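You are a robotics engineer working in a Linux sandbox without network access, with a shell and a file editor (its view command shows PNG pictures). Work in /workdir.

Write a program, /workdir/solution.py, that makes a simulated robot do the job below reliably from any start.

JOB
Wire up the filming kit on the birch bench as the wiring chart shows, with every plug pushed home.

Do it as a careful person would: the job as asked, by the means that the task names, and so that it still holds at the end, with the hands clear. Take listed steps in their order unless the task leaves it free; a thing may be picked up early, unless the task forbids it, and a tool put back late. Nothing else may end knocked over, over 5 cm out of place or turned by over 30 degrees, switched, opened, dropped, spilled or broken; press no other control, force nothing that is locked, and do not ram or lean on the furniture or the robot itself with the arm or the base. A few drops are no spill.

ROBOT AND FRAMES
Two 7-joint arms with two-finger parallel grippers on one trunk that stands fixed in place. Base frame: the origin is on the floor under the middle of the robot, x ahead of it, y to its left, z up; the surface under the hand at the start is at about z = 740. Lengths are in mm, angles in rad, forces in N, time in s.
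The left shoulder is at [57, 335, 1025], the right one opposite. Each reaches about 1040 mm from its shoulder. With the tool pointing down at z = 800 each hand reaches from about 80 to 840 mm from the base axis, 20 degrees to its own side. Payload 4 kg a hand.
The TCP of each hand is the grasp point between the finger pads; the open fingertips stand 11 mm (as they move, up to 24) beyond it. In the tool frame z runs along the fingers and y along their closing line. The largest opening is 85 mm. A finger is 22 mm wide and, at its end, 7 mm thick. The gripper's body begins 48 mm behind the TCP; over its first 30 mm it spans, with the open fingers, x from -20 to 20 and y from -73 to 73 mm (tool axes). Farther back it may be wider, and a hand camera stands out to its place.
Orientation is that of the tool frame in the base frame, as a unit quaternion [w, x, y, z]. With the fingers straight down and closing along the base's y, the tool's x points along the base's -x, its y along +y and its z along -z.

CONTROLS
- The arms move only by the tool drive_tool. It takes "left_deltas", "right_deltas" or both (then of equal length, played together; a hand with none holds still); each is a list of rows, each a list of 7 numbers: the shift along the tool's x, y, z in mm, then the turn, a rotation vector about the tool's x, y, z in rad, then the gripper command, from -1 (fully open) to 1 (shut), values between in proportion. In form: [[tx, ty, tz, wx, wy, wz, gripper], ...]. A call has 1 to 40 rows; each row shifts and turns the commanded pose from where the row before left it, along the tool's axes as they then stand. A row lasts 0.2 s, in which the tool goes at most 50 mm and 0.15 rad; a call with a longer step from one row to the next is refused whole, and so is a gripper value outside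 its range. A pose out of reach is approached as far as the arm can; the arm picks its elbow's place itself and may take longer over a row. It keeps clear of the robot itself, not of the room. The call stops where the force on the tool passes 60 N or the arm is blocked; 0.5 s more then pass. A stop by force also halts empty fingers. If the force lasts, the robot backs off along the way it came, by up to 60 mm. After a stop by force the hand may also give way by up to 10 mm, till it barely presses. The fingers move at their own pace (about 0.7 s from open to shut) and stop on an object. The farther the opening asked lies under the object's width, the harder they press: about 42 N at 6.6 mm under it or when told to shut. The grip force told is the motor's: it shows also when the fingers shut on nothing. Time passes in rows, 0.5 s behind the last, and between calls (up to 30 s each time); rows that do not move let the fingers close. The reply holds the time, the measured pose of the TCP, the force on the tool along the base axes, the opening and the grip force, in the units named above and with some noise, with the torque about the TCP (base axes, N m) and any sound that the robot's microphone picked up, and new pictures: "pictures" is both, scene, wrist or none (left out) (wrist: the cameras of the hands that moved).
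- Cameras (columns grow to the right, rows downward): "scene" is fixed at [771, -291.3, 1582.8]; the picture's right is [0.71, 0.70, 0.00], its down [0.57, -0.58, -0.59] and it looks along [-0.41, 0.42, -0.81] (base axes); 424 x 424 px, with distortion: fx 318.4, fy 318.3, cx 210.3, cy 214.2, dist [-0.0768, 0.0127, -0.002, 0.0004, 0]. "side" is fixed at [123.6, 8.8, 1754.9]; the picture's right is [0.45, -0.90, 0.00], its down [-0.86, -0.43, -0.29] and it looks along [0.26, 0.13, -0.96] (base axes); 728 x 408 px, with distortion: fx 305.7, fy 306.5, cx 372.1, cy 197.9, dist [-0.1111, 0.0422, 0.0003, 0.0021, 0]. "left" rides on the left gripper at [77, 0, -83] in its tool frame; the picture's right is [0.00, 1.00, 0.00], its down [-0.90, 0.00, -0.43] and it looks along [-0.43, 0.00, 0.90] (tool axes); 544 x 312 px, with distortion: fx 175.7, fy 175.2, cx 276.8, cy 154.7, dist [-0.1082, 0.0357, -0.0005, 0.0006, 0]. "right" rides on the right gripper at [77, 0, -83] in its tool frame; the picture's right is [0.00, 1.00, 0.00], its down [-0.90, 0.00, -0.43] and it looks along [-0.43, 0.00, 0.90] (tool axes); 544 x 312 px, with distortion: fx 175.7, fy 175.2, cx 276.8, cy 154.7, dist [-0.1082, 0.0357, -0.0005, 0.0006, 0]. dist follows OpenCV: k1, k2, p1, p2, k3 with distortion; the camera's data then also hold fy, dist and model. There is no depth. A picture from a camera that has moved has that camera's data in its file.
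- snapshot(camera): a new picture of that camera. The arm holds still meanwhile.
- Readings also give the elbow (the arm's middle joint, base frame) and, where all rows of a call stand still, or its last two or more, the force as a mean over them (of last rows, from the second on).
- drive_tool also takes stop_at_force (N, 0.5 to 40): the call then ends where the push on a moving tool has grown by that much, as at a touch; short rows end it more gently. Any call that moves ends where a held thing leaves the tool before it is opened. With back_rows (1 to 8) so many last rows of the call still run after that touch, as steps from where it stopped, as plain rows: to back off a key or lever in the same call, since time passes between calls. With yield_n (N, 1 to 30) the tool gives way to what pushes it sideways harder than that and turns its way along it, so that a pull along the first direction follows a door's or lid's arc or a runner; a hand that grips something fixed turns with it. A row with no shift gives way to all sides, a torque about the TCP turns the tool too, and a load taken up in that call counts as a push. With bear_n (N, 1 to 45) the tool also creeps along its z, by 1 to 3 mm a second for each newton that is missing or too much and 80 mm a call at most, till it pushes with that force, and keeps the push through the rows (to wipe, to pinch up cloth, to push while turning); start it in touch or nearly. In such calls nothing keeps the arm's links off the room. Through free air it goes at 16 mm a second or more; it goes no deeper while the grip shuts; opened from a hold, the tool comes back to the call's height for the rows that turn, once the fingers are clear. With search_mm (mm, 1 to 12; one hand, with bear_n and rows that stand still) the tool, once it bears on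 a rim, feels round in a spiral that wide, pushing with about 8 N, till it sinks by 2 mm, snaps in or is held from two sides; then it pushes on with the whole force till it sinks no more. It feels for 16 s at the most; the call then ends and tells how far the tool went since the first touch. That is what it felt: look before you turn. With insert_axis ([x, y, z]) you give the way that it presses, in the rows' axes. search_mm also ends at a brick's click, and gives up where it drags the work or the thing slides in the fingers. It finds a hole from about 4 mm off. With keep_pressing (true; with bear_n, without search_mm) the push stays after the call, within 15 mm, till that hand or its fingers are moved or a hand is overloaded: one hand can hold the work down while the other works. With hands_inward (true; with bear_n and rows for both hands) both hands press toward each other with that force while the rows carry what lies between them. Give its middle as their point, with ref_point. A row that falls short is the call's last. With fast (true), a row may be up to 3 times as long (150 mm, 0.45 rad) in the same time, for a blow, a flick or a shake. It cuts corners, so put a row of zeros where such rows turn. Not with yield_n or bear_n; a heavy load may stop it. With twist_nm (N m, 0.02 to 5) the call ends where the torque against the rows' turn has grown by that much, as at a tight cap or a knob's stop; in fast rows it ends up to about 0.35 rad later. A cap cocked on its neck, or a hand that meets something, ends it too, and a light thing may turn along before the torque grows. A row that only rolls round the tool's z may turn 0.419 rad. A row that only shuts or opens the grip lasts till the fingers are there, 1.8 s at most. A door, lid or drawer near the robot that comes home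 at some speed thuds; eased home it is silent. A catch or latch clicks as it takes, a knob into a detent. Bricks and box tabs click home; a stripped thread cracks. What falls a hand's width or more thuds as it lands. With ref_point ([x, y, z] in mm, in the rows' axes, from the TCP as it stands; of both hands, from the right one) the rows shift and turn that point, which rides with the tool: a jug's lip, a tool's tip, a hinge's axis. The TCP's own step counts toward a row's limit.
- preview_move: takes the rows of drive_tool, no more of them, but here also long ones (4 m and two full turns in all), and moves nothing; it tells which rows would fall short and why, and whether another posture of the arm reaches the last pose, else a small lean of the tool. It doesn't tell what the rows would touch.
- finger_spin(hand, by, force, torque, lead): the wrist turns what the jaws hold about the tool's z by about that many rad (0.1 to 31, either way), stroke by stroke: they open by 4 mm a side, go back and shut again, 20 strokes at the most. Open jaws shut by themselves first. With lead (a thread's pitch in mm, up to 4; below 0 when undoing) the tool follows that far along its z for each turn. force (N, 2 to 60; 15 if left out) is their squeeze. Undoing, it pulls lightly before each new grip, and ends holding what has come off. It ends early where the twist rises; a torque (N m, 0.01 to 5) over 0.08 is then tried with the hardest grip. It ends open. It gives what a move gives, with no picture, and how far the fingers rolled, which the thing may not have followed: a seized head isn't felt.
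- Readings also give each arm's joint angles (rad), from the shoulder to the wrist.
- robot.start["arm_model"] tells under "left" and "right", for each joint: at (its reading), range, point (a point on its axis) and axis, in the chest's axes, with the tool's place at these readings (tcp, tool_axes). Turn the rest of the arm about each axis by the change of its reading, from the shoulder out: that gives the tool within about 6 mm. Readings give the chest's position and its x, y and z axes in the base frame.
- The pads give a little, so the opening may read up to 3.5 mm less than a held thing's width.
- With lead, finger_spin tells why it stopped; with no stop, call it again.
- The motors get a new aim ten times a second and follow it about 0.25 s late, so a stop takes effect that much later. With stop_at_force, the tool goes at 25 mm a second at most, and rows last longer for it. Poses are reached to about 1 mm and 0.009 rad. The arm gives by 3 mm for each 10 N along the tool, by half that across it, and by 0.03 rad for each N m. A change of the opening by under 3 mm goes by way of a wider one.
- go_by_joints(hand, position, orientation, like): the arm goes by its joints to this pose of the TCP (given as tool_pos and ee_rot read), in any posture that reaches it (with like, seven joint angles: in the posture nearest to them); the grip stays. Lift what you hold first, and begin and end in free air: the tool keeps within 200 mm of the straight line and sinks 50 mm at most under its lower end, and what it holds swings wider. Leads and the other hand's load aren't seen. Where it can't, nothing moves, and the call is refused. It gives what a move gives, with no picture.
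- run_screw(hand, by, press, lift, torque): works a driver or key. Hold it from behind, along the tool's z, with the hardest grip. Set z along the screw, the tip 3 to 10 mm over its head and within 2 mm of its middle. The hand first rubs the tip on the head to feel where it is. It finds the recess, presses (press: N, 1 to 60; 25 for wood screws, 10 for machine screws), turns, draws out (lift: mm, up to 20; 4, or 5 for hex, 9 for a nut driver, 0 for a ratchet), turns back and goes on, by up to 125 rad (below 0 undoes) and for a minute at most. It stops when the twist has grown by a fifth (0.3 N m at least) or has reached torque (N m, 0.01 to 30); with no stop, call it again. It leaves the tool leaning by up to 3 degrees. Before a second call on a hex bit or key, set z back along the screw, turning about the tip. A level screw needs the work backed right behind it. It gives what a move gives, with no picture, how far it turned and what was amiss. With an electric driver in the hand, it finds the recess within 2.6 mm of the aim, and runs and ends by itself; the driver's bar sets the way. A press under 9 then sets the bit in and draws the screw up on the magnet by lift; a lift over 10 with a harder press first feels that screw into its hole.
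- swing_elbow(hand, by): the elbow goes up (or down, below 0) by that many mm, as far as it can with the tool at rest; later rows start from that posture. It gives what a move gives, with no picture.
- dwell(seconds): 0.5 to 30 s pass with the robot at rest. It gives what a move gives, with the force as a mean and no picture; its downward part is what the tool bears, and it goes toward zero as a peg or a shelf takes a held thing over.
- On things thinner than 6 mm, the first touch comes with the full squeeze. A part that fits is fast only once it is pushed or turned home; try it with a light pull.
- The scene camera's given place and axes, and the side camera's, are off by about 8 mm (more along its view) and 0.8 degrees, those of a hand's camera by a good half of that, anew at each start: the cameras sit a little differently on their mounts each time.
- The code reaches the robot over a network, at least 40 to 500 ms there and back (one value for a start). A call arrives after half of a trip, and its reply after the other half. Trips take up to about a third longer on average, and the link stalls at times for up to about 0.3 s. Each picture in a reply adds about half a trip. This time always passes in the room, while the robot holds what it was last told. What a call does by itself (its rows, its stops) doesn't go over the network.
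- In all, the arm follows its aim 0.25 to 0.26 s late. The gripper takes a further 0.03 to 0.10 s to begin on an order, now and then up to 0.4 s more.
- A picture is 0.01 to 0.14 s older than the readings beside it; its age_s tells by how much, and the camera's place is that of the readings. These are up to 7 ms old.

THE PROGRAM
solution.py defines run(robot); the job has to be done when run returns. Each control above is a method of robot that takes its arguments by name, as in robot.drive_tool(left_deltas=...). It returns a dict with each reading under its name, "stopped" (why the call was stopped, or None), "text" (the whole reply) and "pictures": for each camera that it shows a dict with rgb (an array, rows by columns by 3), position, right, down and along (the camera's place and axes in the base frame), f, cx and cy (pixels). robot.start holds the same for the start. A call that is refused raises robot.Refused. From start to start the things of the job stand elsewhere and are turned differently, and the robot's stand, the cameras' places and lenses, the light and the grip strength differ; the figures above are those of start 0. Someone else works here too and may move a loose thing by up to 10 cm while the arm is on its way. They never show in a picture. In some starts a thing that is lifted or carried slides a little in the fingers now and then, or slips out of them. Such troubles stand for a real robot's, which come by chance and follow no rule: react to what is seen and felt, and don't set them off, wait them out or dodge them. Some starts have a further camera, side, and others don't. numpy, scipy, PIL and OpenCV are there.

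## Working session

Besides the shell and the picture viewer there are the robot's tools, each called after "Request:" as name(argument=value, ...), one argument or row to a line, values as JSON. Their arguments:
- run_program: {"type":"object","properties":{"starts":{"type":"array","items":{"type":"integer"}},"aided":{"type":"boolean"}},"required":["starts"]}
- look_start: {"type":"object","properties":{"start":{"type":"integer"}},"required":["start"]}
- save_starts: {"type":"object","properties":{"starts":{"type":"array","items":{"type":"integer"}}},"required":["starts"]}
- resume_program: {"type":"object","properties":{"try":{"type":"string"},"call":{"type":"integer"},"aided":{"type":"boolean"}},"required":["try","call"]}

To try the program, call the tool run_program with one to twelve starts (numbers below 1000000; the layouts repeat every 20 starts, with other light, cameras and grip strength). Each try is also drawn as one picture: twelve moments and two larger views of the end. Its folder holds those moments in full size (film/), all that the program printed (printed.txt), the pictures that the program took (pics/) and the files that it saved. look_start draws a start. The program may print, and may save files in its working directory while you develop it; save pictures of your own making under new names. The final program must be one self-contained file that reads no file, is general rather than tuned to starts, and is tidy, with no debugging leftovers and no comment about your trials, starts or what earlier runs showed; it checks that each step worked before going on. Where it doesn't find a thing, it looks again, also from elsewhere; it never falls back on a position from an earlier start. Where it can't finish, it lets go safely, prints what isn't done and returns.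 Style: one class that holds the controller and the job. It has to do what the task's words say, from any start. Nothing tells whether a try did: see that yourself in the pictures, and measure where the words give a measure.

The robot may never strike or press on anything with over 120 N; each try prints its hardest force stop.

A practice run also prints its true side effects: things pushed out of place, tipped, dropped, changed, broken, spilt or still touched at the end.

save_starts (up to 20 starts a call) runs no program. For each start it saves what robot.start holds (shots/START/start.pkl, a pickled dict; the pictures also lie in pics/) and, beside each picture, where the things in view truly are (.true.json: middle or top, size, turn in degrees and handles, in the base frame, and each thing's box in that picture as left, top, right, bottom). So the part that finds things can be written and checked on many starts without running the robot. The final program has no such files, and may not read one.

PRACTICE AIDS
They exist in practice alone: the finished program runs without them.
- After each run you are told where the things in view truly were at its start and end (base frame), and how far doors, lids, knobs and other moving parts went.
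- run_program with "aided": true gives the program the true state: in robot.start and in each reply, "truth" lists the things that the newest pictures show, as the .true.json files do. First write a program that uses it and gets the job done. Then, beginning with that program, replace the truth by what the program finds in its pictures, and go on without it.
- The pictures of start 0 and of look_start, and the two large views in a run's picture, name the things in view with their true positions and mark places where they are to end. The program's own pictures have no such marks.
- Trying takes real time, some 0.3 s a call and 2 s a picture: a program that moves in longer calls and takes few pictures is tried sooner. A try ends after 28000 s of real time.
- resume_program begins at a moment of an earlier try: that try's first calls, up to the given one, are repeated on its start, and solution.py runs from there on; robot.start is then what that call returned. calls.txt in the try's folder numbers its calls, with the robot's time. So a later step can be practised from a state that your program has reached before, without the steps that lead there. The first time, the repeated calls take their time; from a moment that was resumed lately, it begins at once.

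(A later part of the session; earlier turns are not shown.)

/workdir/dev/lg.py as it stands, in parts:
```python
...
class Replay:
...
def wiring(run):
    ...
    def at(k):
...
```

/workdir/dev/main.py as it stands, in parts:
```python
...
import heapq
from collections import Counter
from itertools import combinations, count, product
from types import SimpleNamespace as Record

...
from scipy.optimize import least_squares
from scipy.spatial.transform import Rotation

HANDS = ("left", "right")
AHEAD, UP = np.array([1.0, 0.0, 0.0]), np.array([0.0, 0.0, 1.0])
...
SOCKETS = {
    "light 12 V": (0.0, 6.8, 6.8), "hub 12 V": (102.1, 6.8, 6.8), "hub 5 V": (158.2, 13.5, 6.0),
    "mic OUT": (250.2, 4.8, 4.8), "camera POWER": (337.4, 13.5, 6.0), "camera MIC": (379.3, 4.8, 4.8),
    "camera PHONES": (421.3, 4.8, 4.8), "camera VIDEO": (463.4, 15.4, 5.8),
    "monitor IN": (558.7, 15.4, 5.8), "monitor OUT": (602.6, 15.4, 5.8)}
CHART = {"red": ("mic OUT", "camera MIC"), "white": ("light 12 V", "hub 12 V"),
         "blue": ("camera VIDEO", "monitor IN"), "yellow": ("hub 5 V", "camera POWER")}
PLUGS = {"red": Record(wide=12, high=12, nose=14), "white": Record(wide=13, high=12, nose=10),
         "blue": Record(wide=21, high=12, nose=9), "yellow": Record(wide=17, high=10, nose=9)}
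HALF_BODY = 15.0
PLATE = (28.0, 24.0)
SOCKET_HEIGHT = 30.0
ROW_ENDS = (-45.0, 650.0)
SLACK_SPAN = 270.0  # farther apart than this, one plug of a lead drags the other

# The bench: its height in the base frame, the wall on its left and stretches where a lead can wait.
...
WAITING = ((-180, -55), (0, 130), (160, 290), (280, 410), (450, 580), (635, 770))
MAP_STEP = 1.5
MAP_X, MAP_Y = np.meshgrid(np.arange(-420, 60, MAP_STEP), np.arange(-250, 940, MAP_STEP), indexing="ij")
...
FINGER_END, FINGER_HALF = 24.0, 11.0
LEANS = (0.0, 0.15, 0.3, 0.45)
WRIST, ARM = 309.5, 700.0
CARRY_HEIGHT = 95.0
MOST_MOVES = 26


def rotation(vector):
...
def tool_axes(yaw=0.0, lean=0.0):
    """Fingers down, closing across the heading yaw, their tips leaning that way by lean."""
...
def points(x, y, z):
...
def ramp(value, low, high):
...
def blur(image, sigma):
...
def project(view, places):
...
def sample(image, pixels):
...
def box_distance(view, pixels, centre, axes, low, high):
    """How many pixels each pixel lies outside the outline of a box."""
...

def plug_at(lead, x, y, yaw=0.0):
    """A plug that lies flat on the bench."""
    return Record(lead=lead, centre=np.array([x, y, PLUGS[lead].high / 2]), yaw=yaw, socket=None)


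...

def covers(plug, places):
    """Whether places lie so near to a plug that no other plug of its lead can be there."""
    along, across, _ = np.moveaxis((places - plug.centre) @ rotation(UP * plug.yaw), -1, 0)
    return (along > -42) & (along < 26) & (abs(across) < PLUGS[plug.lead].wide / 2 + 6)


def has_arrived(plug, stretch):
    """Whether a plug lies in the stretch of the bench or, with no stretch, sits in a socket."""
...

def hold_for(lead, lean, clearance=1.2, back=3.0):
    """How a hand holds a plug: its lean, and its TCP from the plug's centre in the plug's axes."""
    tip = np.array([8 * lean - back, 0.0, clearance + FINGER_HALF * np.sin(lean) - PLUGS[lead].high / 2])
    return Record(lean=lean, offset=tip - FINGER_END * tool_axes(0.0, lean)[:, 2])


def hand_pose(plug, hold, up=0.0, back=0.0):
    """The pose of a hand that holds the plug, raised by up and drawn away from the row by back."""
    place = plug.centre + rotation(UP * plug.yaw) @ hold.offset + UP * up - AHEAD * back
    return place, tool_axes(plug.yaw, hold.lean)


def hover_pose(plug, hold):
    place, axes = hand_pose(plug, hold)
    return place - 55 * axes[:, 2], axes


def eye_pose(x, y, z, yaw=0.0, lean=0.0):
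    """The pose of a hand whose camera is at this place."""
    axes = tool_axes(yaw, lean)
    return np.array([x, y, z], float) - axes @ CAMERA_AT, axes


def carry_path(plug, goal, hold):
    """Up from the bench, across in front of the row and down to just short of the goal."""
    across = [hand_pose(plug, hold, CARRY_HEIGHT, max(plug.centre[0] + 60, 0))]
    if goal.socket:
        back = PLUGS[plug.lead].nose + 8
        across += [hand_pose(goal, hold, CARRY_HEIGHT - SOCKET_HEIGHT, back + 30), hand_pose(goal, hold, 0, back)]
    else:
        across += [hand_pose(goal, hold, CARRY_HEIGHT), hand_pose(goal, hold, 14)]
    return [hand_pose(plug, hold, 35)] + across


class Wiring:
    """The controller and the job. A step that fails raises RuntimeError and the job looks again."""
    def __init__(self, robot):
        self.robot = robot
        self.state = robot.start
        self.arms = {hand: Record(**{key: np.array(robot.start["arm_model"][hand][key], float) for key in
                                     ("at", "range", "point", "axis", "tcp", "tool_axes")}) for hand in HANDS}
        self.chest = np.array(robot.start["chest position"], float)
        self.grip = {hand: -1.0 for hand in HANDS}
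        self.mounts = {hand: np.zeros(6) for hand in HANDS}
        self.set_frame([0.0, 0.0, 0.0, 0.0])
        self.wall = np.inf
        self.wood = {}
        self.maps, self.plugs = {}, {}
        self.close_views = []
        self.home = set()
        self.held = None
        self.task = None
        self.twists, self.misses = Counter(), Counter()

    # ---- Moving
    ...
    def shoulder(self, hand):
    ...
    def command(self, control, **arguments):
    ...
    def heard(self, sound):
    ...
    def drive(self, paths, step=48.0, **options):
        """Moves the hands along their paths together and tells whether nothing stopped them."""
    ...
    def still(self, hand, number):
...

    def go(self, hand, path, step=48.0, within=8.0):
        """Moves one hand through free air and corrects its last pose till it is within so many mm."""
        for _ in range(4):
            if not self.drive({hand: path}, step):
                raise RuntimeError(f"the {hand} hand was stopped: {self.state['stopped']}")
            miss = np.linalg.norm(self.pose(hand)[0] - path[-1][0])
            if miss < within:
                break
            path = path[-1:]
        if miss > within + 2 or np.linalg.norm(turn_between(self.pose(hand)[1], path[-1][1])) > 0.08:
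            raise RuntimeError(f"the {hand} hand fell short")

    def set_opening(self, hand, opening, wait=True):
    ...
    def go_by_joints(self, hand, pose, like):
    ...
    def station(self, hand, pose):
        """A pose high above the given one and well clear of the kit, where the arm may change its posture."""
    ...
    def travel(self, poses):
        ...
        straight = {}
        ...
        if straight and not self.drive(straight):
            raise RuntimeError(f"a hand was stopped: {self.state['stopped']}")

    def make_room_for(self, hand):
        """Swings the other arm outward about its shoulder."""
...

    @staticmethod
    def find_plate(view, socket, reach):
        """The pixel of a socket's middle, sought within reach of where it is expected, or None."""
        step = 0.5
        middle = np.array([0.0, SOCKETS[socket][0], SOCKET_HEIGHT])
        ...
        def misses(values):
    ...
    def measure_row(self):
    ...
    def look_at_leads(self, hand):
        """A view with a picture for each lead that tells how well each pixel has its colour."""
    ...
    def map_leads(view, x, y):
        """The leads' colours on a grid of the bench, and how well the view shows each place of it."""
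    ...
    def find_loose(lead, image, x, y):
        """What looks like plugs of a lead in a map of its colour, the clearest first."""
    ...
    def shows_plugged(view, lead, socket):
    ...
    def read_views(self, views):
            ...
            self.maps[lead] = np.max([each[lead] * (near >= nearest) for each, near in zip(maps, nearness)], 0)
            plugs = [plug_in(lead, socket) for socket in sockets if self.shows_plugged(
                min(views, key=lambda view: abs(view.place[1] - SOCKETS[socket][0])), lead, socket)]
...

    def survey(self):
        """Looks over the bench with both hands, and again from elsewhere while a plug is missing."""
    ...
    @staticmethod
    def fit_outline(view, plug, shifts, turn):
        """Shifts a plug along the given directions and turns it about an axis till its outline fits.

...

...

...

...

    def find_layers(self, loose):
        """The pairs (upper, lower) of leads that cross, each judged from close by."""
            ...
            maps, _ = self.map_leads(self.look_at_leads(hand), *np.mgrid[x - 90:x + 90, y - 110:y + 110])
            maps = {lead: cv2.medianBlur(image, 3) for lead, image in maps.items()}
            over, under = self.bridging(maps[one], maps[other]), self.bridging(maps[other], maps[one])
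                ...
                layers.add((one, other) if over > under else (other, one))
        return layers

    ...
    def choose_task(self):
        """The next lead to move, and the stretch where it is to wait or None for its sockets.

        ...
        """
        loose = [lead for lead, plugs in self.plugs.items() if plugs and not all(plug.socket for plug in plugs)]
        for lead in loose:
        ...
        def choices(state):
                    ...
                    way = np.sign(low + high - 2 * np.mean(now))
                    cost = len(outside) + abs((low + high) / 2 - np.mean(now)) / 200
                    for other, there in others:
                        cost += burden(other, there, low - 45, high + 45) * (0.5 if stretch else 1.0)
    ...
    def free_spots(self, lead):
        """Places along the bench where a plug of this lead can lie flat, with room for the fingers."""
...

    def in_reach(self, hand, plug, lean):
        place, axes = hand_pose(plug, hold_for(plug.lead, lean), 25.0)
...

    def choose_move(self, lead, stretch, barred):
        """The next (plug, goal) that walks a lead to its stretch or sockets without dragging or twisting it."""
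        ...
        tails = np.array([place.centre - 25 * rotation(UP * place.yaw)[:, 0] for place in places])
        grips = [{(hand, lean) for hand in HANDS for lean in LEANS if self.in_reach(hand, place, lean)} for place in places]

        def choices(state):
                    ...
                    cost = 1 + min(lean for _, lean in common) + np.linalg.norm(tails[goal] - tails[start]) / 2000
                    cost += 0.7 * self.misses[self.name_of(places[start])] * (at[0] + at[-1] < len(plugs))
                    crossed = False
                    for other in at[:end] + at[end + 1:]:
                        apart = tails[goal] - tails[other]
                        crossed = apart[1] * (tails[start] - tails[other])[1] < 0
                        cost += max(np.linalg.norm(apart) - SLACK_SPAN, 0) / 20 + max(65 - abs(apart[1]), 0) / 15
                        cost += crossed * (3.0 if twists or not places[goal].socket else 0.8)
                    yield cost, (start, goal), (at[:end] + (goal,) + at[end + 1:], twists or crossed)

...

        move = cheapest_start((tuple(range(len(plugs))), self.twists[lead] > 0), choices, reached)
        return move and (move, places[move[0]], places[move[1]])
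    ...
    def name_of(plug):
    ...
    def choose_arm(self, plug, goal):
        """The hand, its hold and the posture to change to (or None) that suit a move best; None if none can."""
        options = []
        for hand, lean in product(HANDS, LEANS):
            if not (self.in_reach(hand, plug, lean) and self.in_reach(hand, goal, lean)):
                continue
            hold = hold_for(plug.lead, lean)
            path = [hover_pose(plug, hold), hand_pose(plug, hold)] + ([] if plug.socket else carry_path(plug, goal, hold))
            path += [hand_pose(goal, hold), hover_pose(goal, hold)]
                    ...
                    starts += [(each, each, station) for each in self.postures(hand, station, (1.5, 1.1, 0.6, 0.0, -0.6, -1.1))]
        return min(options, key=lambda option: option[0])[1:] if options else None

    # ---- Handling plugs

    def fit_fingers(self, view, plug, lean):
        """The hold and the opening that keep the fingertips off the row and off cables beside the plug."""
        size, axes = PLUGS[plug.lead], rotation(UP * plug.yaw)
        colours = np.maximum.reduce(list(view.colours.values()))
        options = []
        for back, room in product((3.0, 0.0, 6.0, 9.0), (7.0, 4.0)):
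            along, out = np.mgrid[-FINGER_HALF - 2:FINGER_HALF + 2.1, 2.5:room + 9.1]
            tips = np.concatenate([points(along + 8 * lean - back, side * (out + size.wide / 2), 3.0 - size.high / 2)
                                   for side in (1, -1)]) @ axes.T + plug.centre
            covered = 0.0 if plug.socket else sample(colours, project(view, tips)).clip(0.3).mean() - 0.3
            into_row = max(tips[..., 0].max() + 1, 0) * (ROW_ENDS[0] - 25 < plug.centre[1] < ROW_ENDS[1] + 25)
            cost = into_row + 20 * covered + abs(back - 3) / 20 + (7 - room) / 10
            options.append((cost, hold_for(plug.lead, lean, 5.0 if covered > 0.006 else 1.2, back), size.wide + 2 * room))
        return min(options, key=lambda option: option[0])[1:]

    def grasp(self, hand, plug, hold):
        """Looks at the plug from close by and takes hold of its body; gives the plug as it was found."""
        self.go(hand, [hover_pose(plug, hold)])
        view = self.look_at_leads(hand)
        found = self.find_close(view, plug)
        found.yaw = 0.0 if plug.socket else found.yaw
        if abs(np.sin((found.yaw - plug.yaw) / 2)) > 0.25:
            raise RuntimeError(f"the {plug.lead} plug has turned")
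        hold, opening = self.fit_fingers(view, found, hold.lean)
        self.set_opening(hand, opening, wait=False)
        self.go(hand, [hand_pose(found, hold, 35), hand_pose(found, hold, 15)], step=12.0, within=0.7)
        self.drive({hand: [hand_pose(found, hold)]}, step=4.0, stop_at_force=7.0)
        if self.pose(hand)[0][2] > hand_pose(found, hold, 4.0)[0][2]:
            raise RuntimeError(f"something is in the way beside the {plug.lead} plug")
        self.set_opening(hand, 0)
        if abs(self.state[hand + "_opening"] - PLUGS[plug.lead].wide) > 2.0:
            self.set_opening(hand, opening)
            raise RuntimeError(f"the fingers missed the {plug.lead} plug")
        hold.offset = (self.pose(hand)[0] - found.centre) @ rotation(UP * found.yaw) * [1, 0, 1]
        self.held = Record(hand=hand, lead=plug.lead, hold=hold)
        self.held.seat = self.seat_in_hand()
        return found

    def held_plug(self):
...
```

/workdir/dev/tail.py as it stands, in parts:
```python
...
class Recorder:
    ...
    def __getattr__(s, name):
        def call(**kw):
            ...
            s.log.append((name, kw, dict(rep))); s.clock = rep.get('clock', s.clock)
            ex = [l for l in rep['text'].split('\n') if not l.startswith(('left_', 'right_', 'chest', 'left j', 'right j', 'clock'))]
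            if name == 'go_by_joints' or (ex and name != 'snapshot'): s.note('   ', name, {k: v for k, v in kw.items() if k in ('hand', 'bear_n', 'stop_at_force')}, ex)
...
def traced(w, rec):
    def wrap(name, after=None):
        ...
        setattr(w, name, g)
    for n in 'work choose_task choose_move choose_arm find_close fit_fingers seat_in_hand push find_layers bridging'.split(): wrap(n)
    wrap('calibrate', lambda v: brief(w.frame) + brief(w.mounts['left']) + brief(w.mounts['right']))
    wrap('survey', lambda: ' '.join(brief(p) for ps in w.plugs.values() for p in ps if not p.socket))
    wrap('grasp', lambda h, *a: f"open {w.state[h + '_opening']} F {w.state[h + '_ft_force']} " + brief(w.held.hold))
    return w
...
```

View /workdir/v/a.png

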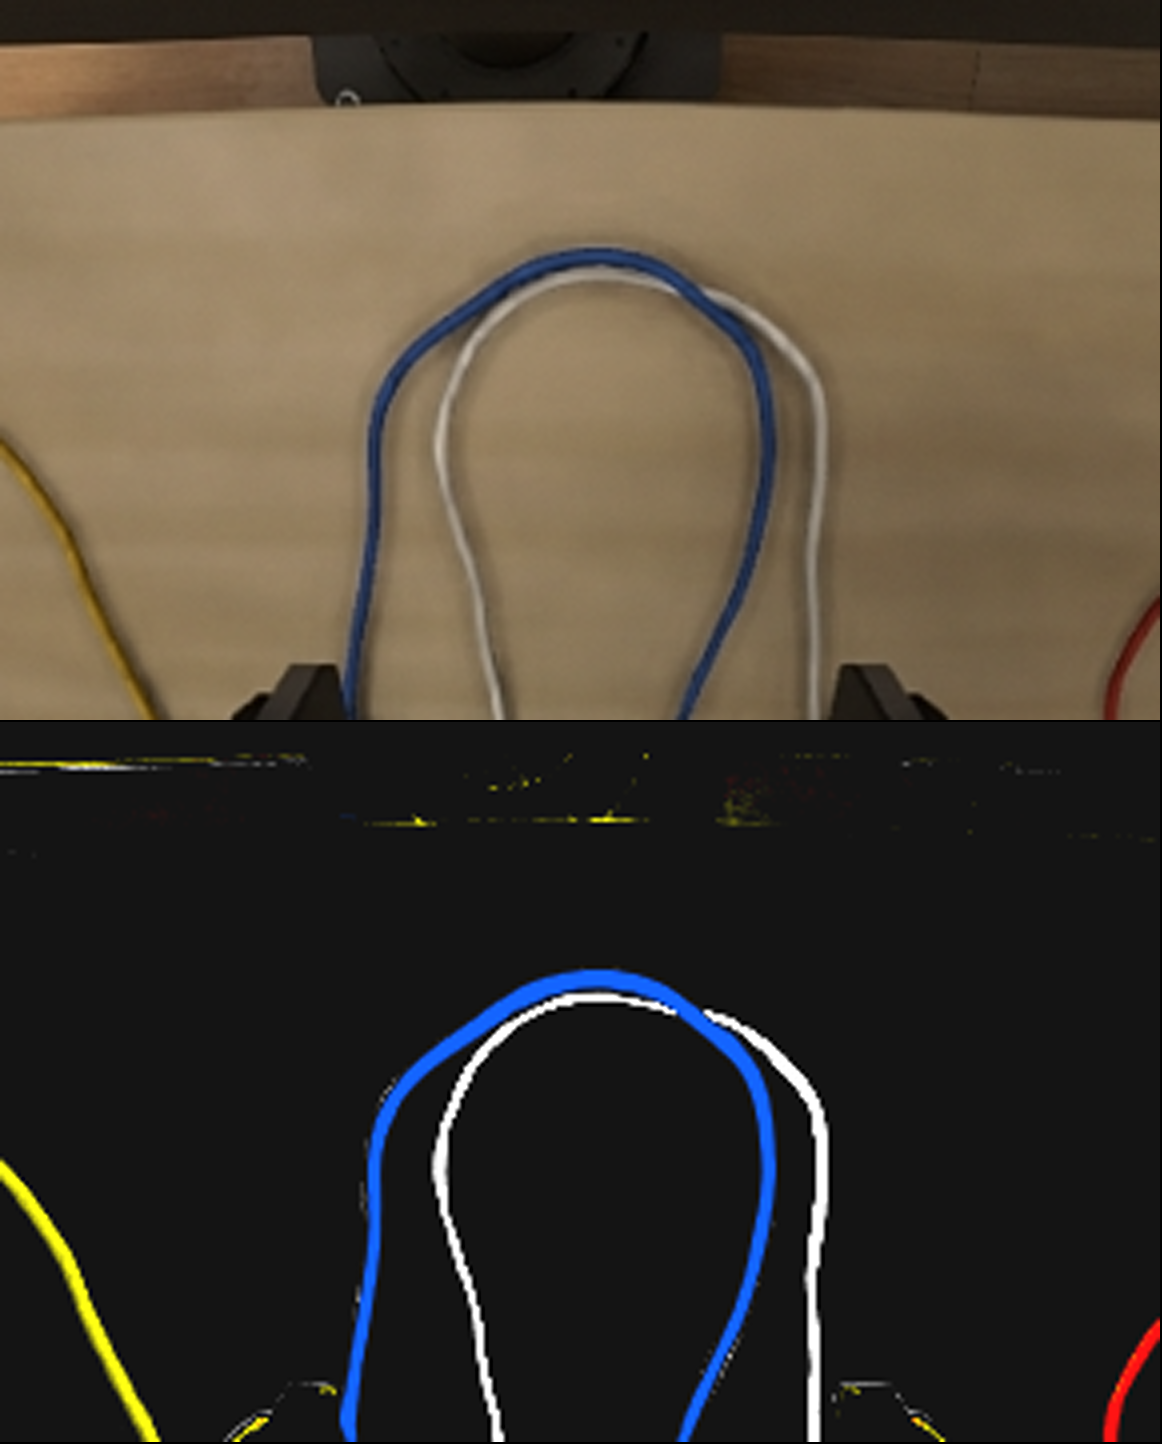

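```bash
cd /workdir && cp dev/main.py dev/main_v1.py && cat > /tmp/ed.py <<'E'
import re
s=open('/workdir/dev/main.py').read()
def rep(a,b,n=1):
    global s
    assert s.count(a)>=1,a
    assert n is None or s.count(a)==n,(s.count(a),a)
    s=s.replace(a,b)
def between(a,b,new):
    global s
    i=s.index(a); j=s.index(b,i)
    s=s[:i]+new+s[j:]

rep('''from collections import Counter
''','''from collections import Counter
from contextlib import suppress
''')
rep('''from scipy.spatial.transform import Rotation
''','''from scipy.spatial.distance import cdist
from scipy.spatial.transform import Rotation
''')
rep('''HALF_BODY = 15.0
''','''CABLE = Record(wide=4, high=4, nose=0)
HALF_BODY = 15.0
''')
rep('''ROW_ENDS = (-45.0, 650.0)
''','''ROW_ENDS = (-45.0, 650.0)
ROW_TOP, FREE_OVER_ROW = 58.0, 25.0  # over the row a hand has this much room before the kit's tall parts
''')
rep('''MOST_MOVES = 26
''','''MOST_STEPS, MOST_SETBACKS_IN_A_ROW = 70, 8
''')

between('def plug_at(','def covers(','''def plug_at(lead, x, y, yaw=0.0, size=None):
    """A plug, or a piece of another size, that lies flat on the bench."""
    size = size or PLUGS[lead]
    return Record(lead=lead, size=size, centre=np.array([x, y, size.high / 2]), yaw=yaw, socket=None, seen=True)


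def plug_in(lead, socket):
    """A plug that is home in a socket."""
    plug = plug_at(lead, -HALF_BODY, SOCKETS[socket][0])
    plug.centre[2], plug.socket = SOCKET_HEIGHT, socket
    return plug


''')
rep('abs(across) < PLUGS[plug.lead].wide / 2 + 6','abs(across) < plug.size.wide / 2 + 6')
between('def hold_for(','def hand_pose(','''def is_cut(lower, upper):
    """Whether one cable is cut in two by another that lies on it, in maps of 1 mm."""
    number, labels = cv2.connectedComponents((lower > 0.4).astype(np.uint8))
    pieces = [np.argwhere(labels == label) for label in range(1, number)]
    cover = cv2.dilate(upper, np.ones((5, 5))) > 0.5
    for one, other in combinations([piece for piece in pieces if len(piece) > 45], 2):
        gaps = cdist(one, other)
        i, j = np.unravel_index(np.argmin(gaps), gaps.shape)
        if gaps[i, j] < 60 and cover[tuple(np.rint(np.linspace(one[i], other[j], 20)).astype(int).T)].mean() > 0.6:
            return True
    return False


def hold_for(plug, lean, clearance=1.2, back=3.0, room=7.0):
    """How a hand holds a plug: its lean, its TCP from the plug's centre in the plug's axes, its opening before."""
    tip = np.array([8 * lean - back, 0.0, clearance + FINGER_HALF * np.sin(lean) - plug.size.high / 2])
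    return Record(lean=lean, offset=tip - FINGER_END * tool_axes(0.0, lean)[:, 2], opening=plug.size.wide + 2 * room)


''')
rep('place - 55 * axes[:, 2]','place - 60 * axes[:, 2]')
rep('''def eye_pose(''','''def room_to_kit(plug, hold):
    """How far a hand that takes the plug stays from the kit."""
    half = hold.opening / 2
    corners = np.array([[FINGER_HALF, half + 8, FINGER_END], [FINGER_HALF, half + 8, -12], [17, half + 31, -22],
                        [20, 70, -62], [56, 30, -84], [56, 30, -120]])
    edge = np.linspace(corners[:-1], corners[1:], 6).reshape(-1, 3)
    outline = np.concatenate([edge * [x, y, 1] for x, y in product((1, -1), (1, -1))] + [points(105, [-45, 45], -85)])
    place, axes = hand_pose(plug, hold)
    x, y, z = (place + outline @ axes.T).T
    room = np.where(z < ROW_TOP, 0.0, FREE_OVER_ROW) - x
    return np.maximum(room, np.maximum(ROW_ENDS[0] - 5 - y, y - ROW_ENDS[1] - 5)).min()


def eye_pose(''')
rep('back = PLUGS[plug.lead].nose + 8','back = plug.size.nose + 8')

rep('''        self.home = set()
''','''        self.filled, self.home = set(), set()
''')
rep('''        self.twists, self.misses = Counter(), Counter()
''','''        self.twists, self.waits, self.misses = Counter(), Counter(), Counter()
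''')
between('    def go(self, hand, path','        for _ in range(4):','''    def go(self, hand, path, step=48.0, within=8.0, **options):
        """Moves one hand through free air and corrects its last pose till it is within so many mm."""
''')
rep('''            if not self.drive({hand: path}, step):
                raise RuntimeError(f"the {hand} hand was stopped: {self.state['stopped']}")
''','''            if not self.drive({hand: path}, step, **options):
                raise RuntimeError(f"the {hand} hand was stopped on its way")
''')
rep('''raise RuntimeError(f"a hand was stopped: {self.state['stopped']}")''','''raise RuntimeError("a hand was stopped on its way")''')

rep('''for socket in sockets if self.shows_plugged(''','''for socket in sockets if socket in self.filled and self.shows_plugged(''')
rep('''                return

    @staticmethod
    def fit_outline''','''                return
        for lead, plugs in self.plugs.items():
            while len(plugs) < 2:
                plugs.append(self.guess_plug(lead))

    def guess_plug(self, lead):
        """A stand-in for a hidden plug, where the lead looks thickest away from its known plug."""
        thickness = cv2.blur(self.maps[lead], (9, 9))
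        for plug in self.plugs[lead]:
            thickness[np.hypot(MAP_X - plug.centre[0], MAP_Y - plug.centre[1]) < 45] = 0
        place = np.unravel_index(np.argmax(thickness), thickness.shape)
        plug = plug_at(lead, MAP_X[place], MAP_Y[place])
        plug.seen = False
        return plug

    @staticmethod
    def fit_outline''')
between('    def fit_outline(','    def find_layers(','''    def fit_outline(view, plug):
        """Shifts and turns a plug till its outline fits a view; gives the misfit that is left."""
        size = plug.size
        half = np.array([HALF_BODY, size.wide / 2, size.high / 2])
        rows, columns = np.indices(view.grey.shape)
        pixels, colour = np.c_[columns.ravel(), rows.ravel()].astype(float), view.colours[plug.lead].ravel()
        near = np.linalg.norm(pixels - project(view, plug.centre), axis=1) < 60
        pixels, colour = pixels[near], colour[near]

        def posed(change):
            return plug.centre + change * [1, 1, 0], rotation(UP * (plug.yaw + change[2] / 30))

        change = np.zeros(3)
        for soft in (3.0, 1.5):
            pose = posed(change)
            body = box_distance(view, pixels, *pose, -half, half)
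            ends = np.minimum(box_distance(view, pixels, *pose, [-45, -4.5, -4], [-HALF_BODY, 4.5, 4]),
                              box_distance(view, pixels, *pose, [HALF_BODY, -3, -3], [HALF_BODY + size.nose, 3, 3]))
            used = (abs(body) < soft + 2.5) & (ends > 0)
            if used.sum() < 20:
                return 1.0
            fit = least_squares(lambda values: np.r_[
                ramp(box_distance(view, pixels[used], *posed(values), -half, half), soft, -soft) - colour[used], values / 20],
                change, loss="soft_l1", f_scale=0.3, diff_step=1e-3)
            change = fit.x
        plug.centre, plug.yaw = posed(change)[0], plug.yaw + change[2] / 30
        return abs(fit.fun).mean()

    def find_close(self, view, plug):
        """The plug as a close view shows it."""
        if plug.socket:
            found = plug_in(plug.lead, plug.socket)
        else:
            x, y = np.mgrid[-55:55:MAP_STEP, -55:55:MAP_STEP] + plug.centre[:2, None, None]
            image = sample(view.colours[plug.lead], project(view, points(x, y, 6.0)))
            near = [other for other in self.find_loose(plug.lead, image, x, y) if np.linalg.norm(other.centre - plug.centre) < 15]
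            if not near:
                self.close_views = [view]
                raise RuntimeError(f"the {plug.lead} plug is not where it was seen")
            found = near[0]
        if self.fit_outline(view, found) > 0.3:
            raise RuntimeError(f"the {plug.lead} plug is not clearly seen")
        if plug.socket:
            found.centre[1], found.yaw = plug.centre[1], plug.yaw
        if abs(np.sin((found.yaw - plug.yaw) / 2)) > 0.25:
            raise RuntimeError(f"the {plug.lead} plug has turned")
        return found

''')
between('''            maps = {lead: cv2.medianBlur(image, 3) for lead, image in maps.items()}''','        return layers','''            layers |= {(upper, lower) for upper, lower in ((one, other), (other, one)) if is_cut(maps[lower], maps[upper])}
''')
rep('if plugs and not all(plug.socket for plug in plugs)]','if not all(plug.socket for plug in plugs)]')
rep('''cost = len(outside) + abs((low + high) / 2 - np.mean(now)) / 200
''','''cost = len(outside) + abs((low + high) / 2 - np.mean(now)) / 200 + 3 * self.waits[lead] * bool(stretch)
''')
between('    def in_reach(','    def choose_move(','''    def grips(self, plug):
        """The pairs (hand, lean) that reach a plug and keep clear of the kit there."""
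        pairs = set()
        for lean in LEANS:
            hold = hold_for(plug, lean, back=6.0, room=5.0)
            place, axes = hand_pose(plug, hold, 25.0)
            if room_to_kit(plug, hold) > 3:
                pairs |= {(hand, lean) for hand in HANDS if np.linalg.norm(place - WRIST * axes[:, 2] - self.shoulder(hand)) < ARM}
        return pairs

''')
rep('''        grips = [{(hand, lean) for hand in HANDS for lean in LEANS if self.in_reach(hand, place, lean)} for place in places]
''','''        grips = [self.grips(place) for place in places]
''')
rep('''                    cost += 0.7 * self.misses[self.name_of(places[start])] * (at[0] + at[-1] < len(plugs))
''','''                    if at == (0, 1):
                        cost += 0.4 * ramp(places[1 - start].centre[0], -45, -15)
''')
rep('''                    crossed = False
                    for other in at[:end] + at[end + 1:]:
                        apart = tails[goal] - tails[other]
                        crossed = apart[1] * (tails[start] - tails[other])[1] < 0
                        cost += max(np.linalg.norm(apart) - SLACK_SPAN, 0) / 20 + max(65 - abs(apart[1]), 0) / 15
                        cost += crossed * (3.0 if twists or not places[goal].socket else 0.8)
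''','''                    apart = tails[goal] - tails[at[1 - end]]
                    crossed = apart[1] * (tails[start] - tails[at[1 - end]])[1] < 0
                    cost += max(np.linalg.norm(apart) - SLACK_SPAN, 0) / 20 + max(65 - abs(apart[1]), 0) / 15
                    cost += crossed * (3.0 if twists or not places[goal].socket else 0.8)
''')
rep('(tuple(range(len(plugs))), self.twists[lead] > 0)','((0, 1), self.twists[lead] > 0)')
rep('''        for hand, lean in product(HANDS, LEANS):
            if not (self.in_reach(hand, plug, lean) and self.in_reach(hand, goal, lean)):
                continue
            hold = hold_for(plug.lead, lean)
''','''        for hand, lean in sorted(self.grips(plug) & self.grips(goal)):
            hold = hold_for(plug, lean)
''')
rep('''        return min(options, key=lambda option: option[0])[1:] if options else None
''','''        return min(options, key=lambda option: option[0])[1:] if options else None

    def cable_pieces(self, plug):
        """Straight pieces of a plug's cable that lie clear of everything else, the nearest to the plug first."""
        own = blur(self.maps[plug.lead], 0.8) > 0.45
        crowded = cv2.dilate(cv2.medianBlur(np.max([self.maps[lead] for lead in CHART if lead != plug.lead], 0), 3), np.ones((25, 25)))
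        cable, free = points(MAP_X[own], MAP_Y[own], 0.0), crowded[own] < 0.4
        for other in self.plugs[plug.lead]:
            free &= np.linalg.norm(cable - other.centre, axis=1) > (110 if other.socket else 38)
        places = cable[free]
        while len(places):
            place = places[np.argmin(np.linalg.norm(places - plug.centre, axis=1))]
            places = places[np.linalg.norm(places - place, axis=1) > 14]
            near = cable[np.linalg.norm(cable - place, axis=1) < 18, :2]
            if len(near) > 20:
                spread, directions = np.linalg.eigh(np.cov(near.T))
                x, y = directions[:, 1] * np.copysign(1, directions[0, 1])
                if spread[1] > 15 * spread[0]:
                    yield plug_at(plug.lead, *near.mean(0), np.arctan2(y, x), CABLE)
''')

s=s[:s.index('    # ---- Handling plugs')]+'''    # ---- Handling plugs

    @staticmethod
    def fit_fingers(view, plug, lean):
        """The hold that keeps the hand off the kit and the fingertips off cables beside the plug."""
        colours = np.maximum.reduce(list(view.colours.values()))
        options = []
        for back, room in product((3.0, 0.0, 6.0, 9.0), (7.0, 4.0)):
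            along, out = np.mgrid[-FINGER_HALF - 2:FINGER_HALF + 2.1, 2.5:room + 9.1]
            tips = np.concatenate([points(along + 8 * lean - back, side * (out + plug.size.wide / 2), 3.0 - plug.size.high / 2)
                                   for side in (1, -1)]) @ rotation(UP * plug.yaw).T + plug.centre
            covered = 0.0 if plug.socket else sample(colours, project(view, tips)).clip(0.3).mean() - 0.3
            hold = hold_for(plug, lean, 5.0 if covered > 0.006 else 1.2, back, room)
            if room_to_kit(plug, hold) > 1:
                options.append((20 * covered + abs(back - 3) / 20 + (7 - room) / 10, hold))
        if not options:
            raise RuntimeError(f"the {plug.lead} plug lies too near the kit")
        return min(options, key=lambda option: option[0])[1]

    def hover(self, plug, hand, hold, posture):
        self.make_room_for(hand)
        if posture is not None and not self.go_by_joints(hand, self.station(hand, hover_pose(plug, hold)), posture):
            raise RuntimeError(f"the {hand} arm could not change its posture")
        self.go(hand, [hover_pose(plug, hold)])

    def take(self, hand, plug, hold):
        """Feels its way down around a plug or a piece of cable and shuts the fingers on it."""
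        self.set_opening(hand, hold.opening)
        self.go(hand, [hand_pose(plug, hold, 40), hand_pose(plug, hold, 15)], step=5.0, within=0.7, stop_at_force=8.0)
        self.drive({hand: [hand_pose(plug, hold)]}, step=4.0, stop_at_force=7.0)
        if self.pose(hand)[0][2] > hand_pose(plug, hold, 4.0)[0][2]:
            raise RuntimeError(f"something is in the way beside the {plug.lead} lead")
        self.set_opening(hand, 0)
        if abs(self.state[hand + "_opening"] - plug.size.wide) > 2.5:
            self.set_opening(hand, hold.opening)
            raise RuntimeError(f"the fingers missed the {plug.lead} lead")
        hold.offset = (self.pose(hand)[0] - plug.centre) @ rotation(UP * plug.yaw) * [1, 0, 1]
        self.held = Record(hand=hand, plug=plug, hold=hold)

    def grasp(self, plug, hand, hold, posture):
        """Looks at a plug from close by and takes hold of its body."""
        self.hover(plug, hand, hold, posture)
        view = self.look_at_leads(hand)
        found = self.find_close(view, plug)
        self.take(hand, found, self.fit_fingers(view, found, hold.lean))

    def still_holds(self):
        return self.held and self.state[self.held.hand + "_opening"] > self.held.plug.size.wide / 2

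    def held_plug(self):
        """Where the held plug is, by the hand's pose."""
        place, axes = self.pose(self.held.hand)
        plug = plug_at(self.held.plug.lead, 0.0, 0.0, np.arctan2(-axes[0, 1], axes[1, 1]), self.held.plug.size)
        plug.centre = place - rotation(UP * plug.yaw) @ self.held.hold.offset
        return plug

    def release(self):
        hand, lean = self.held.hand, self.held.hold.lean
        self.set_opening(hand, self.held.plug.size.wide + 11)
        self.held = None
        place, axes = self.pose(hand)
        self.go(hand, [(place + UP * 30, axes), (place + UP * 70 - AHEAD * (15 + 40 * lean), axes)], step=15.0)

    def lay_down(self, spot):
        self.drive({self.held.hand: [hand_pose(spot, self.held.hold, 0.3)]}, step=4.0, stop_at_force=5.0)
        self.release()

    def push(self, force, rows, **options):
        """Presses the held plug toward the row; tells whether it snapped and how far it is from home."""
        hand = self.held.hand
        self.command("drive_tool", **{hand + "_deltas": self.still(hand, rows)}, bear_n=force,
                     insert_axis=(AHEAD @ self.pose(hand)[1]).tolist(), **options)
        return self.heard("snap"), -HALF_BODY - self.held_plug().centre[0]

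    def insert(self, goal):
        """Feels the held plug into its socket and lets go only once it has snapped home."""
        self.go(self.held.hand, [hand_pose(goal, self.held.hold, 0, goal.size.nose + 4)], step=5.0, within=0.6)
        snapped, gap = self.push(18.0, 3, search_mm=4.0)
        if gap > 0.5 if snapped else gap < goal.size.nose - 2:
            snapped |= self.push(24.0, 6)[0]
        if not snapped:
            raise RuntimeError(f"the {goal.lead} plug did not snap into {goal.socket}")
        self.filled.add(goal.socket)
        self.home.add(goal.socket)
        self.release()

    def carry(self, plug, goal, arm):
        """Takes a plug to a spot on the bench or into a socket."""
        self.misses[self.name_of(plug)] += 1
        self.grasp(plug, *arm)
        self.misses[self.name_of(plug)] -= 1
        self.go(self.held.hand, carry_path(self.held.plug, goal, self.held.hold), step=25.0)
        if not self.still_holds():
            raise RuntimeError(f"the {plug.lead} plug slipped out of the fingers")
        for other in self.plugs[plug.lead]:
            self.twists[plug.lead] += (goal.centre[1] - other.centre[1]) * (plug.centre[1] - other.centre[1]) < 0
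        if goal.socket:
            self.insert(goal)
        else:
            self.lay_down(goal)

    def tug(self, plug):
        """Draws a plug that is hidden or can't be gripped onto the open bench by its cable."""
        self.misses[self.name_of(plug)] = 1
        for piece in self.cable_pieces(plug):
            onward = (piece.centre - plug.centre) * [1, 1, 0]
            x, y, _ = piece.centre + 45 * onward / np.linalg.norm(onward) - 30 * AHEAD
            goal = plug_at(plug.lead, np.clip(x, -280, -75), np.clip(y, WAITING[0][0], WAITING[-1][1]), piece.yaw / 2, CABLE)
            arm = self.misses[self.name_of(piece)] < 1 and self.choose_arm(piece, goal)
            if arm:
                self.misses[self.name_of(piece)] += 1
                hand, hold = arm[0], hold_for(piece, arm[1].lean, 0.0, 0.0, 9.0)
                self.hover(piece, *arm)
                self.take(hand, piece, hold)
                self.drive({hand: [hand_pose(piece, hold, 12)]}, step=6.0)
                self.drive({hand: [hand_pose(goal, hold, 12)]}, step=4.0, stop_at_force=4.0)
                here = self.held_plug()
                self.lay_down(plug_at(plug.lead, *here.centre[:2], here.yaw, CABLE))
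                return
        raise RuntimeError(f"the {plug.lead} cable can't be gripped anywhere")

    def move_plug(self):
        """Makes the next move of the task at hand, or of a new task."""
        if not self.task or all(has_arrived(plug, self.task[1]) for plug in self.plugs[self.task[0]]):
            self.task = self.choose_task()
            self.waits[self.task[0]] += bool(self.task[1])
        lead, stretch = self.task
        waiting = [plug for plug in self.plugs[lead] if not has_arrived(plug, stretch)]
        stuck = [plug for plug in waiting if not plug.seen or self.misses[self.name_of(plug)] > 1 or not self.grips(plug)]
        barred = set()
        while not stuck and len(barred) < 25 and (choice := self.choose_move(lead, stretch, barred)):
            move, plug, goal = choice
            barred.add(move)
            if arm := self.choose_arm(plug, goal):
                return self.carry(plug, goal, arm)
        self.tug((stuck or waiting)[0])

    def press_home(self, plug):
        """Takes hold of a plug that sits in its socket and pushes it home."""
        arm = self.choose_arm(plug, plug)
        if not arm:
            raise RuntimeError(f"no hand reaches {plug.socket}")
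        self.grasp(plug, *arm)
        snapped, gap = self.push(24.0, 8)
        if gap > 2.0 and not snapped:
            raise RuntimeError(f"the {plug.lead} plug is stuck in {plug.socket}")
        self.home.add(plug.socket)
        self.release()

    def recover(self):
        """Lays down what is still held, on the nearest free spot, and lifts low hands clear."""
        if self.still_holds():
            hand, hold, plug = self.held.hand, self.held.hold, self.held_plug()
            if plug.centre[0] > -45 and plug.centre[2] > 20:
                self.drive({hand: [hand_pose(plug, hold, 0, 25)]}, step=6.0)
                plug = self.held_plug()
            spots = [spot for spot in self.free_spots(plug.lead) if (hand, hold.lean) in self.grips(spot)]
            spot = min(spots or [plug_at(plug.lead, -85.0, plug.centre[1])], key=lambda spot: np.linalg.norm(spot.centre - plug.centre))
            self.drive({hand: [hand_pose(plug, hold, max(55 - plug.centre[2], 0)), hand_pose(spot, hold, 50), hand_pose(spot, hold, 25)]}, step=20.0)
            self.lay_down(spot)
        self.held = self.task = None
        for hand in HANDS:
            place, axes = self.pose(hand)
            if self.grip[hand] > 0.9:
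                self.set_opening(hand, 30)
            if place[2] < 90:
                self.drive({hand: [(place + UP * (95 - place[2]), axes)]}, step=15.0)

    # ---- The job

    def work(self):
        """Does one step of the job and tells whether it is done."""
        if not self.plugs:
            self.measure_row()
        self.survey()
        plugs = [plug for lead in CHART for plug in self.plugs[lead]]
        unsure = [plug for plug in plugs if plug.socket not in self.home]
        if not all(plug.socket for plug in plugs):
            self.move_plug()
        elif unsure:
            self.press_home(unsure[0])
        return not unsure

    def run(self):
        failures = (RuntimeError, self.robot.Refused)
        setbacks = 0
        for _ in range(MOST_STEPS):
            try:
                if self.work():
                    print("All four leads are plugged in as the chart shows.")
                    return
                setbacks = 0
            except failures as setback:
                print(f"Setback: {setback}.")
                with suppress(*failures):
                    self.recover()
                setbacks += 1
                if setbacks == MOST_SETBACKS_IN_A_ROW:
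                    break
        for lead, sockets in CHART.items():
            for socket in sorted(set(sockets) - self.home):
                print(f"Not done: the {lead} lead is not home in {socket}.")


def run(robot):
    Wiring(robot).run()
'''
open('/workdir/dev/main.py','w').write(s)
t=open('/workdir/dev/tail.py').read()
t=t.replace("find_close fit_fingers seat_in_hand push find_layers bridging'","find_close fit_outline fit_fingers push find_layers guess_plug tug'")
t=t.replace("wrap('grasp', lambda h","wrap('take', lambda h")
t=t.replace("if not l.startswith(('left_', 'right_', 'chest', 'left j', 'right j', 'clock'))]","if not l.startswith(('left_', 'right_', 'chest', 'left j', 'right j', 'clock', 'stops so far'))]")
open('/workdir/dev/tail.py','w').write(t)
E
python3 /tmp/ed.py && python3 --version && cat > /tmp/a.py <<'E'
import sys,re; sys.path.insert(0,'/workdir/dev')
from lg import *
for run in ('011_start40','011_start27','011_start26','011_start29'):
    w=wiring(run)
    ks=sorted({int(m.group(1)) for m in re.finditer(r'\[(\d+) \d+s\] bridging',open(f'/workdir/runs/{run}/log.txt').read())})
    for k in ks[:6]:
        v=w.at(k); x,y=v.place[0]+25,v.place[1]
        maps,_=w.map_leads(v,*np.mgrid[x-90:x+90,y-110:y+110])
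        print(run,k,[(u,l) for u in CHART for l in CHART if u!=l and is_cut(maps[l],maps[u])])
print(w.log[w.ks[9]][2].keys(), w.log[w.ks[9]][2]['text'])
for p in (plug_at('red',-16.5,503,0.49),plug_at('red',-21.5,613,-0.5),plug_at('red',-12.3,487,0.73),plug_at('blue',-21,231,-0.2),plug_in('red','camera MIC'),plug_in('blue','camera VIDEO'),plug_at('red',-60,300,1.57),plug_at('red',-100,300,3.1)):
    print([round(room_to_kit(p,hold_for(p,l,back=6.,room=5.)),1) for l in LEANS],[round(room_to_kit(p,hold_for(p,l)),1) for l in LEANS])
E
python3 /tmp/a.py
```

```text
Python 3.13.15
011_start40 20 [('blue', 'white')]
011_start40 95 [('white', 'yellow'), ('blue', 'white'), ('blue', 'yellow')]
011_start40 97 [('white', 'blue'), ('white', 'yellow'), ('blue', 'white'), ('blue', 'yellow')]
011_start40 99 [('white', 'blue'), ('blue', 'yellow')]
011_start40 110 [('white', 'yellow'), ('blue', 'white'), ('blue', 'yellow')]
011_start40 112 [('white', 'blue'), ('white', 'yellow'), ('blue', 'white'), ('blue', 'yellow')]
011_start27 19 []
011_start27 87 []
011_start27 89 [('white', 'blue')]
011_start27 112 [('white', 'blue')]
011_start27 134 []
011_start27 136 [('white', 'blue')]
011_start26 181 [('blue', 'red')]
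011_start26 183 [('blue', 'red')]
011_start26 232 []
011_start29 21 []
011_start29 24 [('blue', 'yellow')]
011_start29 136 [('blue', 'yellow')]
011_start29 178 [('blue', 'yellow')]
dict_keys(['stopped', 'text', 'taken', 'pictures']) taken
[np.float64(-16.7), np.float64(-7.8), np.float64(-2.4), np.float64(0.9)] [np.float64(-19.5), np.float64(-11.4), np.float64(-6.0), np.float64(-2.7)]
[np.float64(-11.8), np.float64(-3.1), np.float64(2.2), np.float64(5.8)] [np.float64(-14.4), np.float64(-6.7), np.float64(-1.4), np.float64(2.2)]
[np.float64(-28.1), np.float64(-19.5), np.float64(-15.0), np.float64(-10.4)] [np.float64(-31.4), np.float64(-23.1), np.float64(-18.6), np.float64(-14.0)]
[np.float64(-9.0), np.float64(6.3), np.float64(9.6), np.float64(9.0)] [np.float64(-11.9), np.float64(3.4), np.float64(6.2), np.float64(5.6)]
[np.float64(-10.0), np.float64(5.6), np.float64(8.1), np.float64(7.5)] [np.float64(-13.0), np.float64(2.6), np.float64(5.1), np.float64(4.5)]
[np.float64(-10.0), np.float64(5.6), np.float64(8.1), np.float64(7.5)] [np.float64(-13.0), np.float64(2.6), np.float64(5.1), np.float64(4.5)]
[np.float64(12.4), np.float64(12.4), np.float64(12.4), np.float64(6.8)] [np.float64(10.8), np.float64(10.8), np.float64(10.8), np.float64(5.6)]
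[np.float64(12.2), np.float64(-1.7), np.float64(-12.9), np.float64(-21.1)] [np.float64(15.2), np.float64(1.3), np.float64(-9.9), np.float64(-18.1)]
```

```bash
cd /workdir && cat > mk.sh <<'E'
cat /workdir/dev/main.py /workdir/dev/tail.py > /workdir/solution.py
python3 -m pyflakes /workdir/dev/main.py 2>/dev/null; python3 -c "import ast;ast.parse(open('/workdir/solution.py').read())"; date
E
sh mk.sh
```

```text
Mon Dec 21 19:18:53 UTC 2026
```

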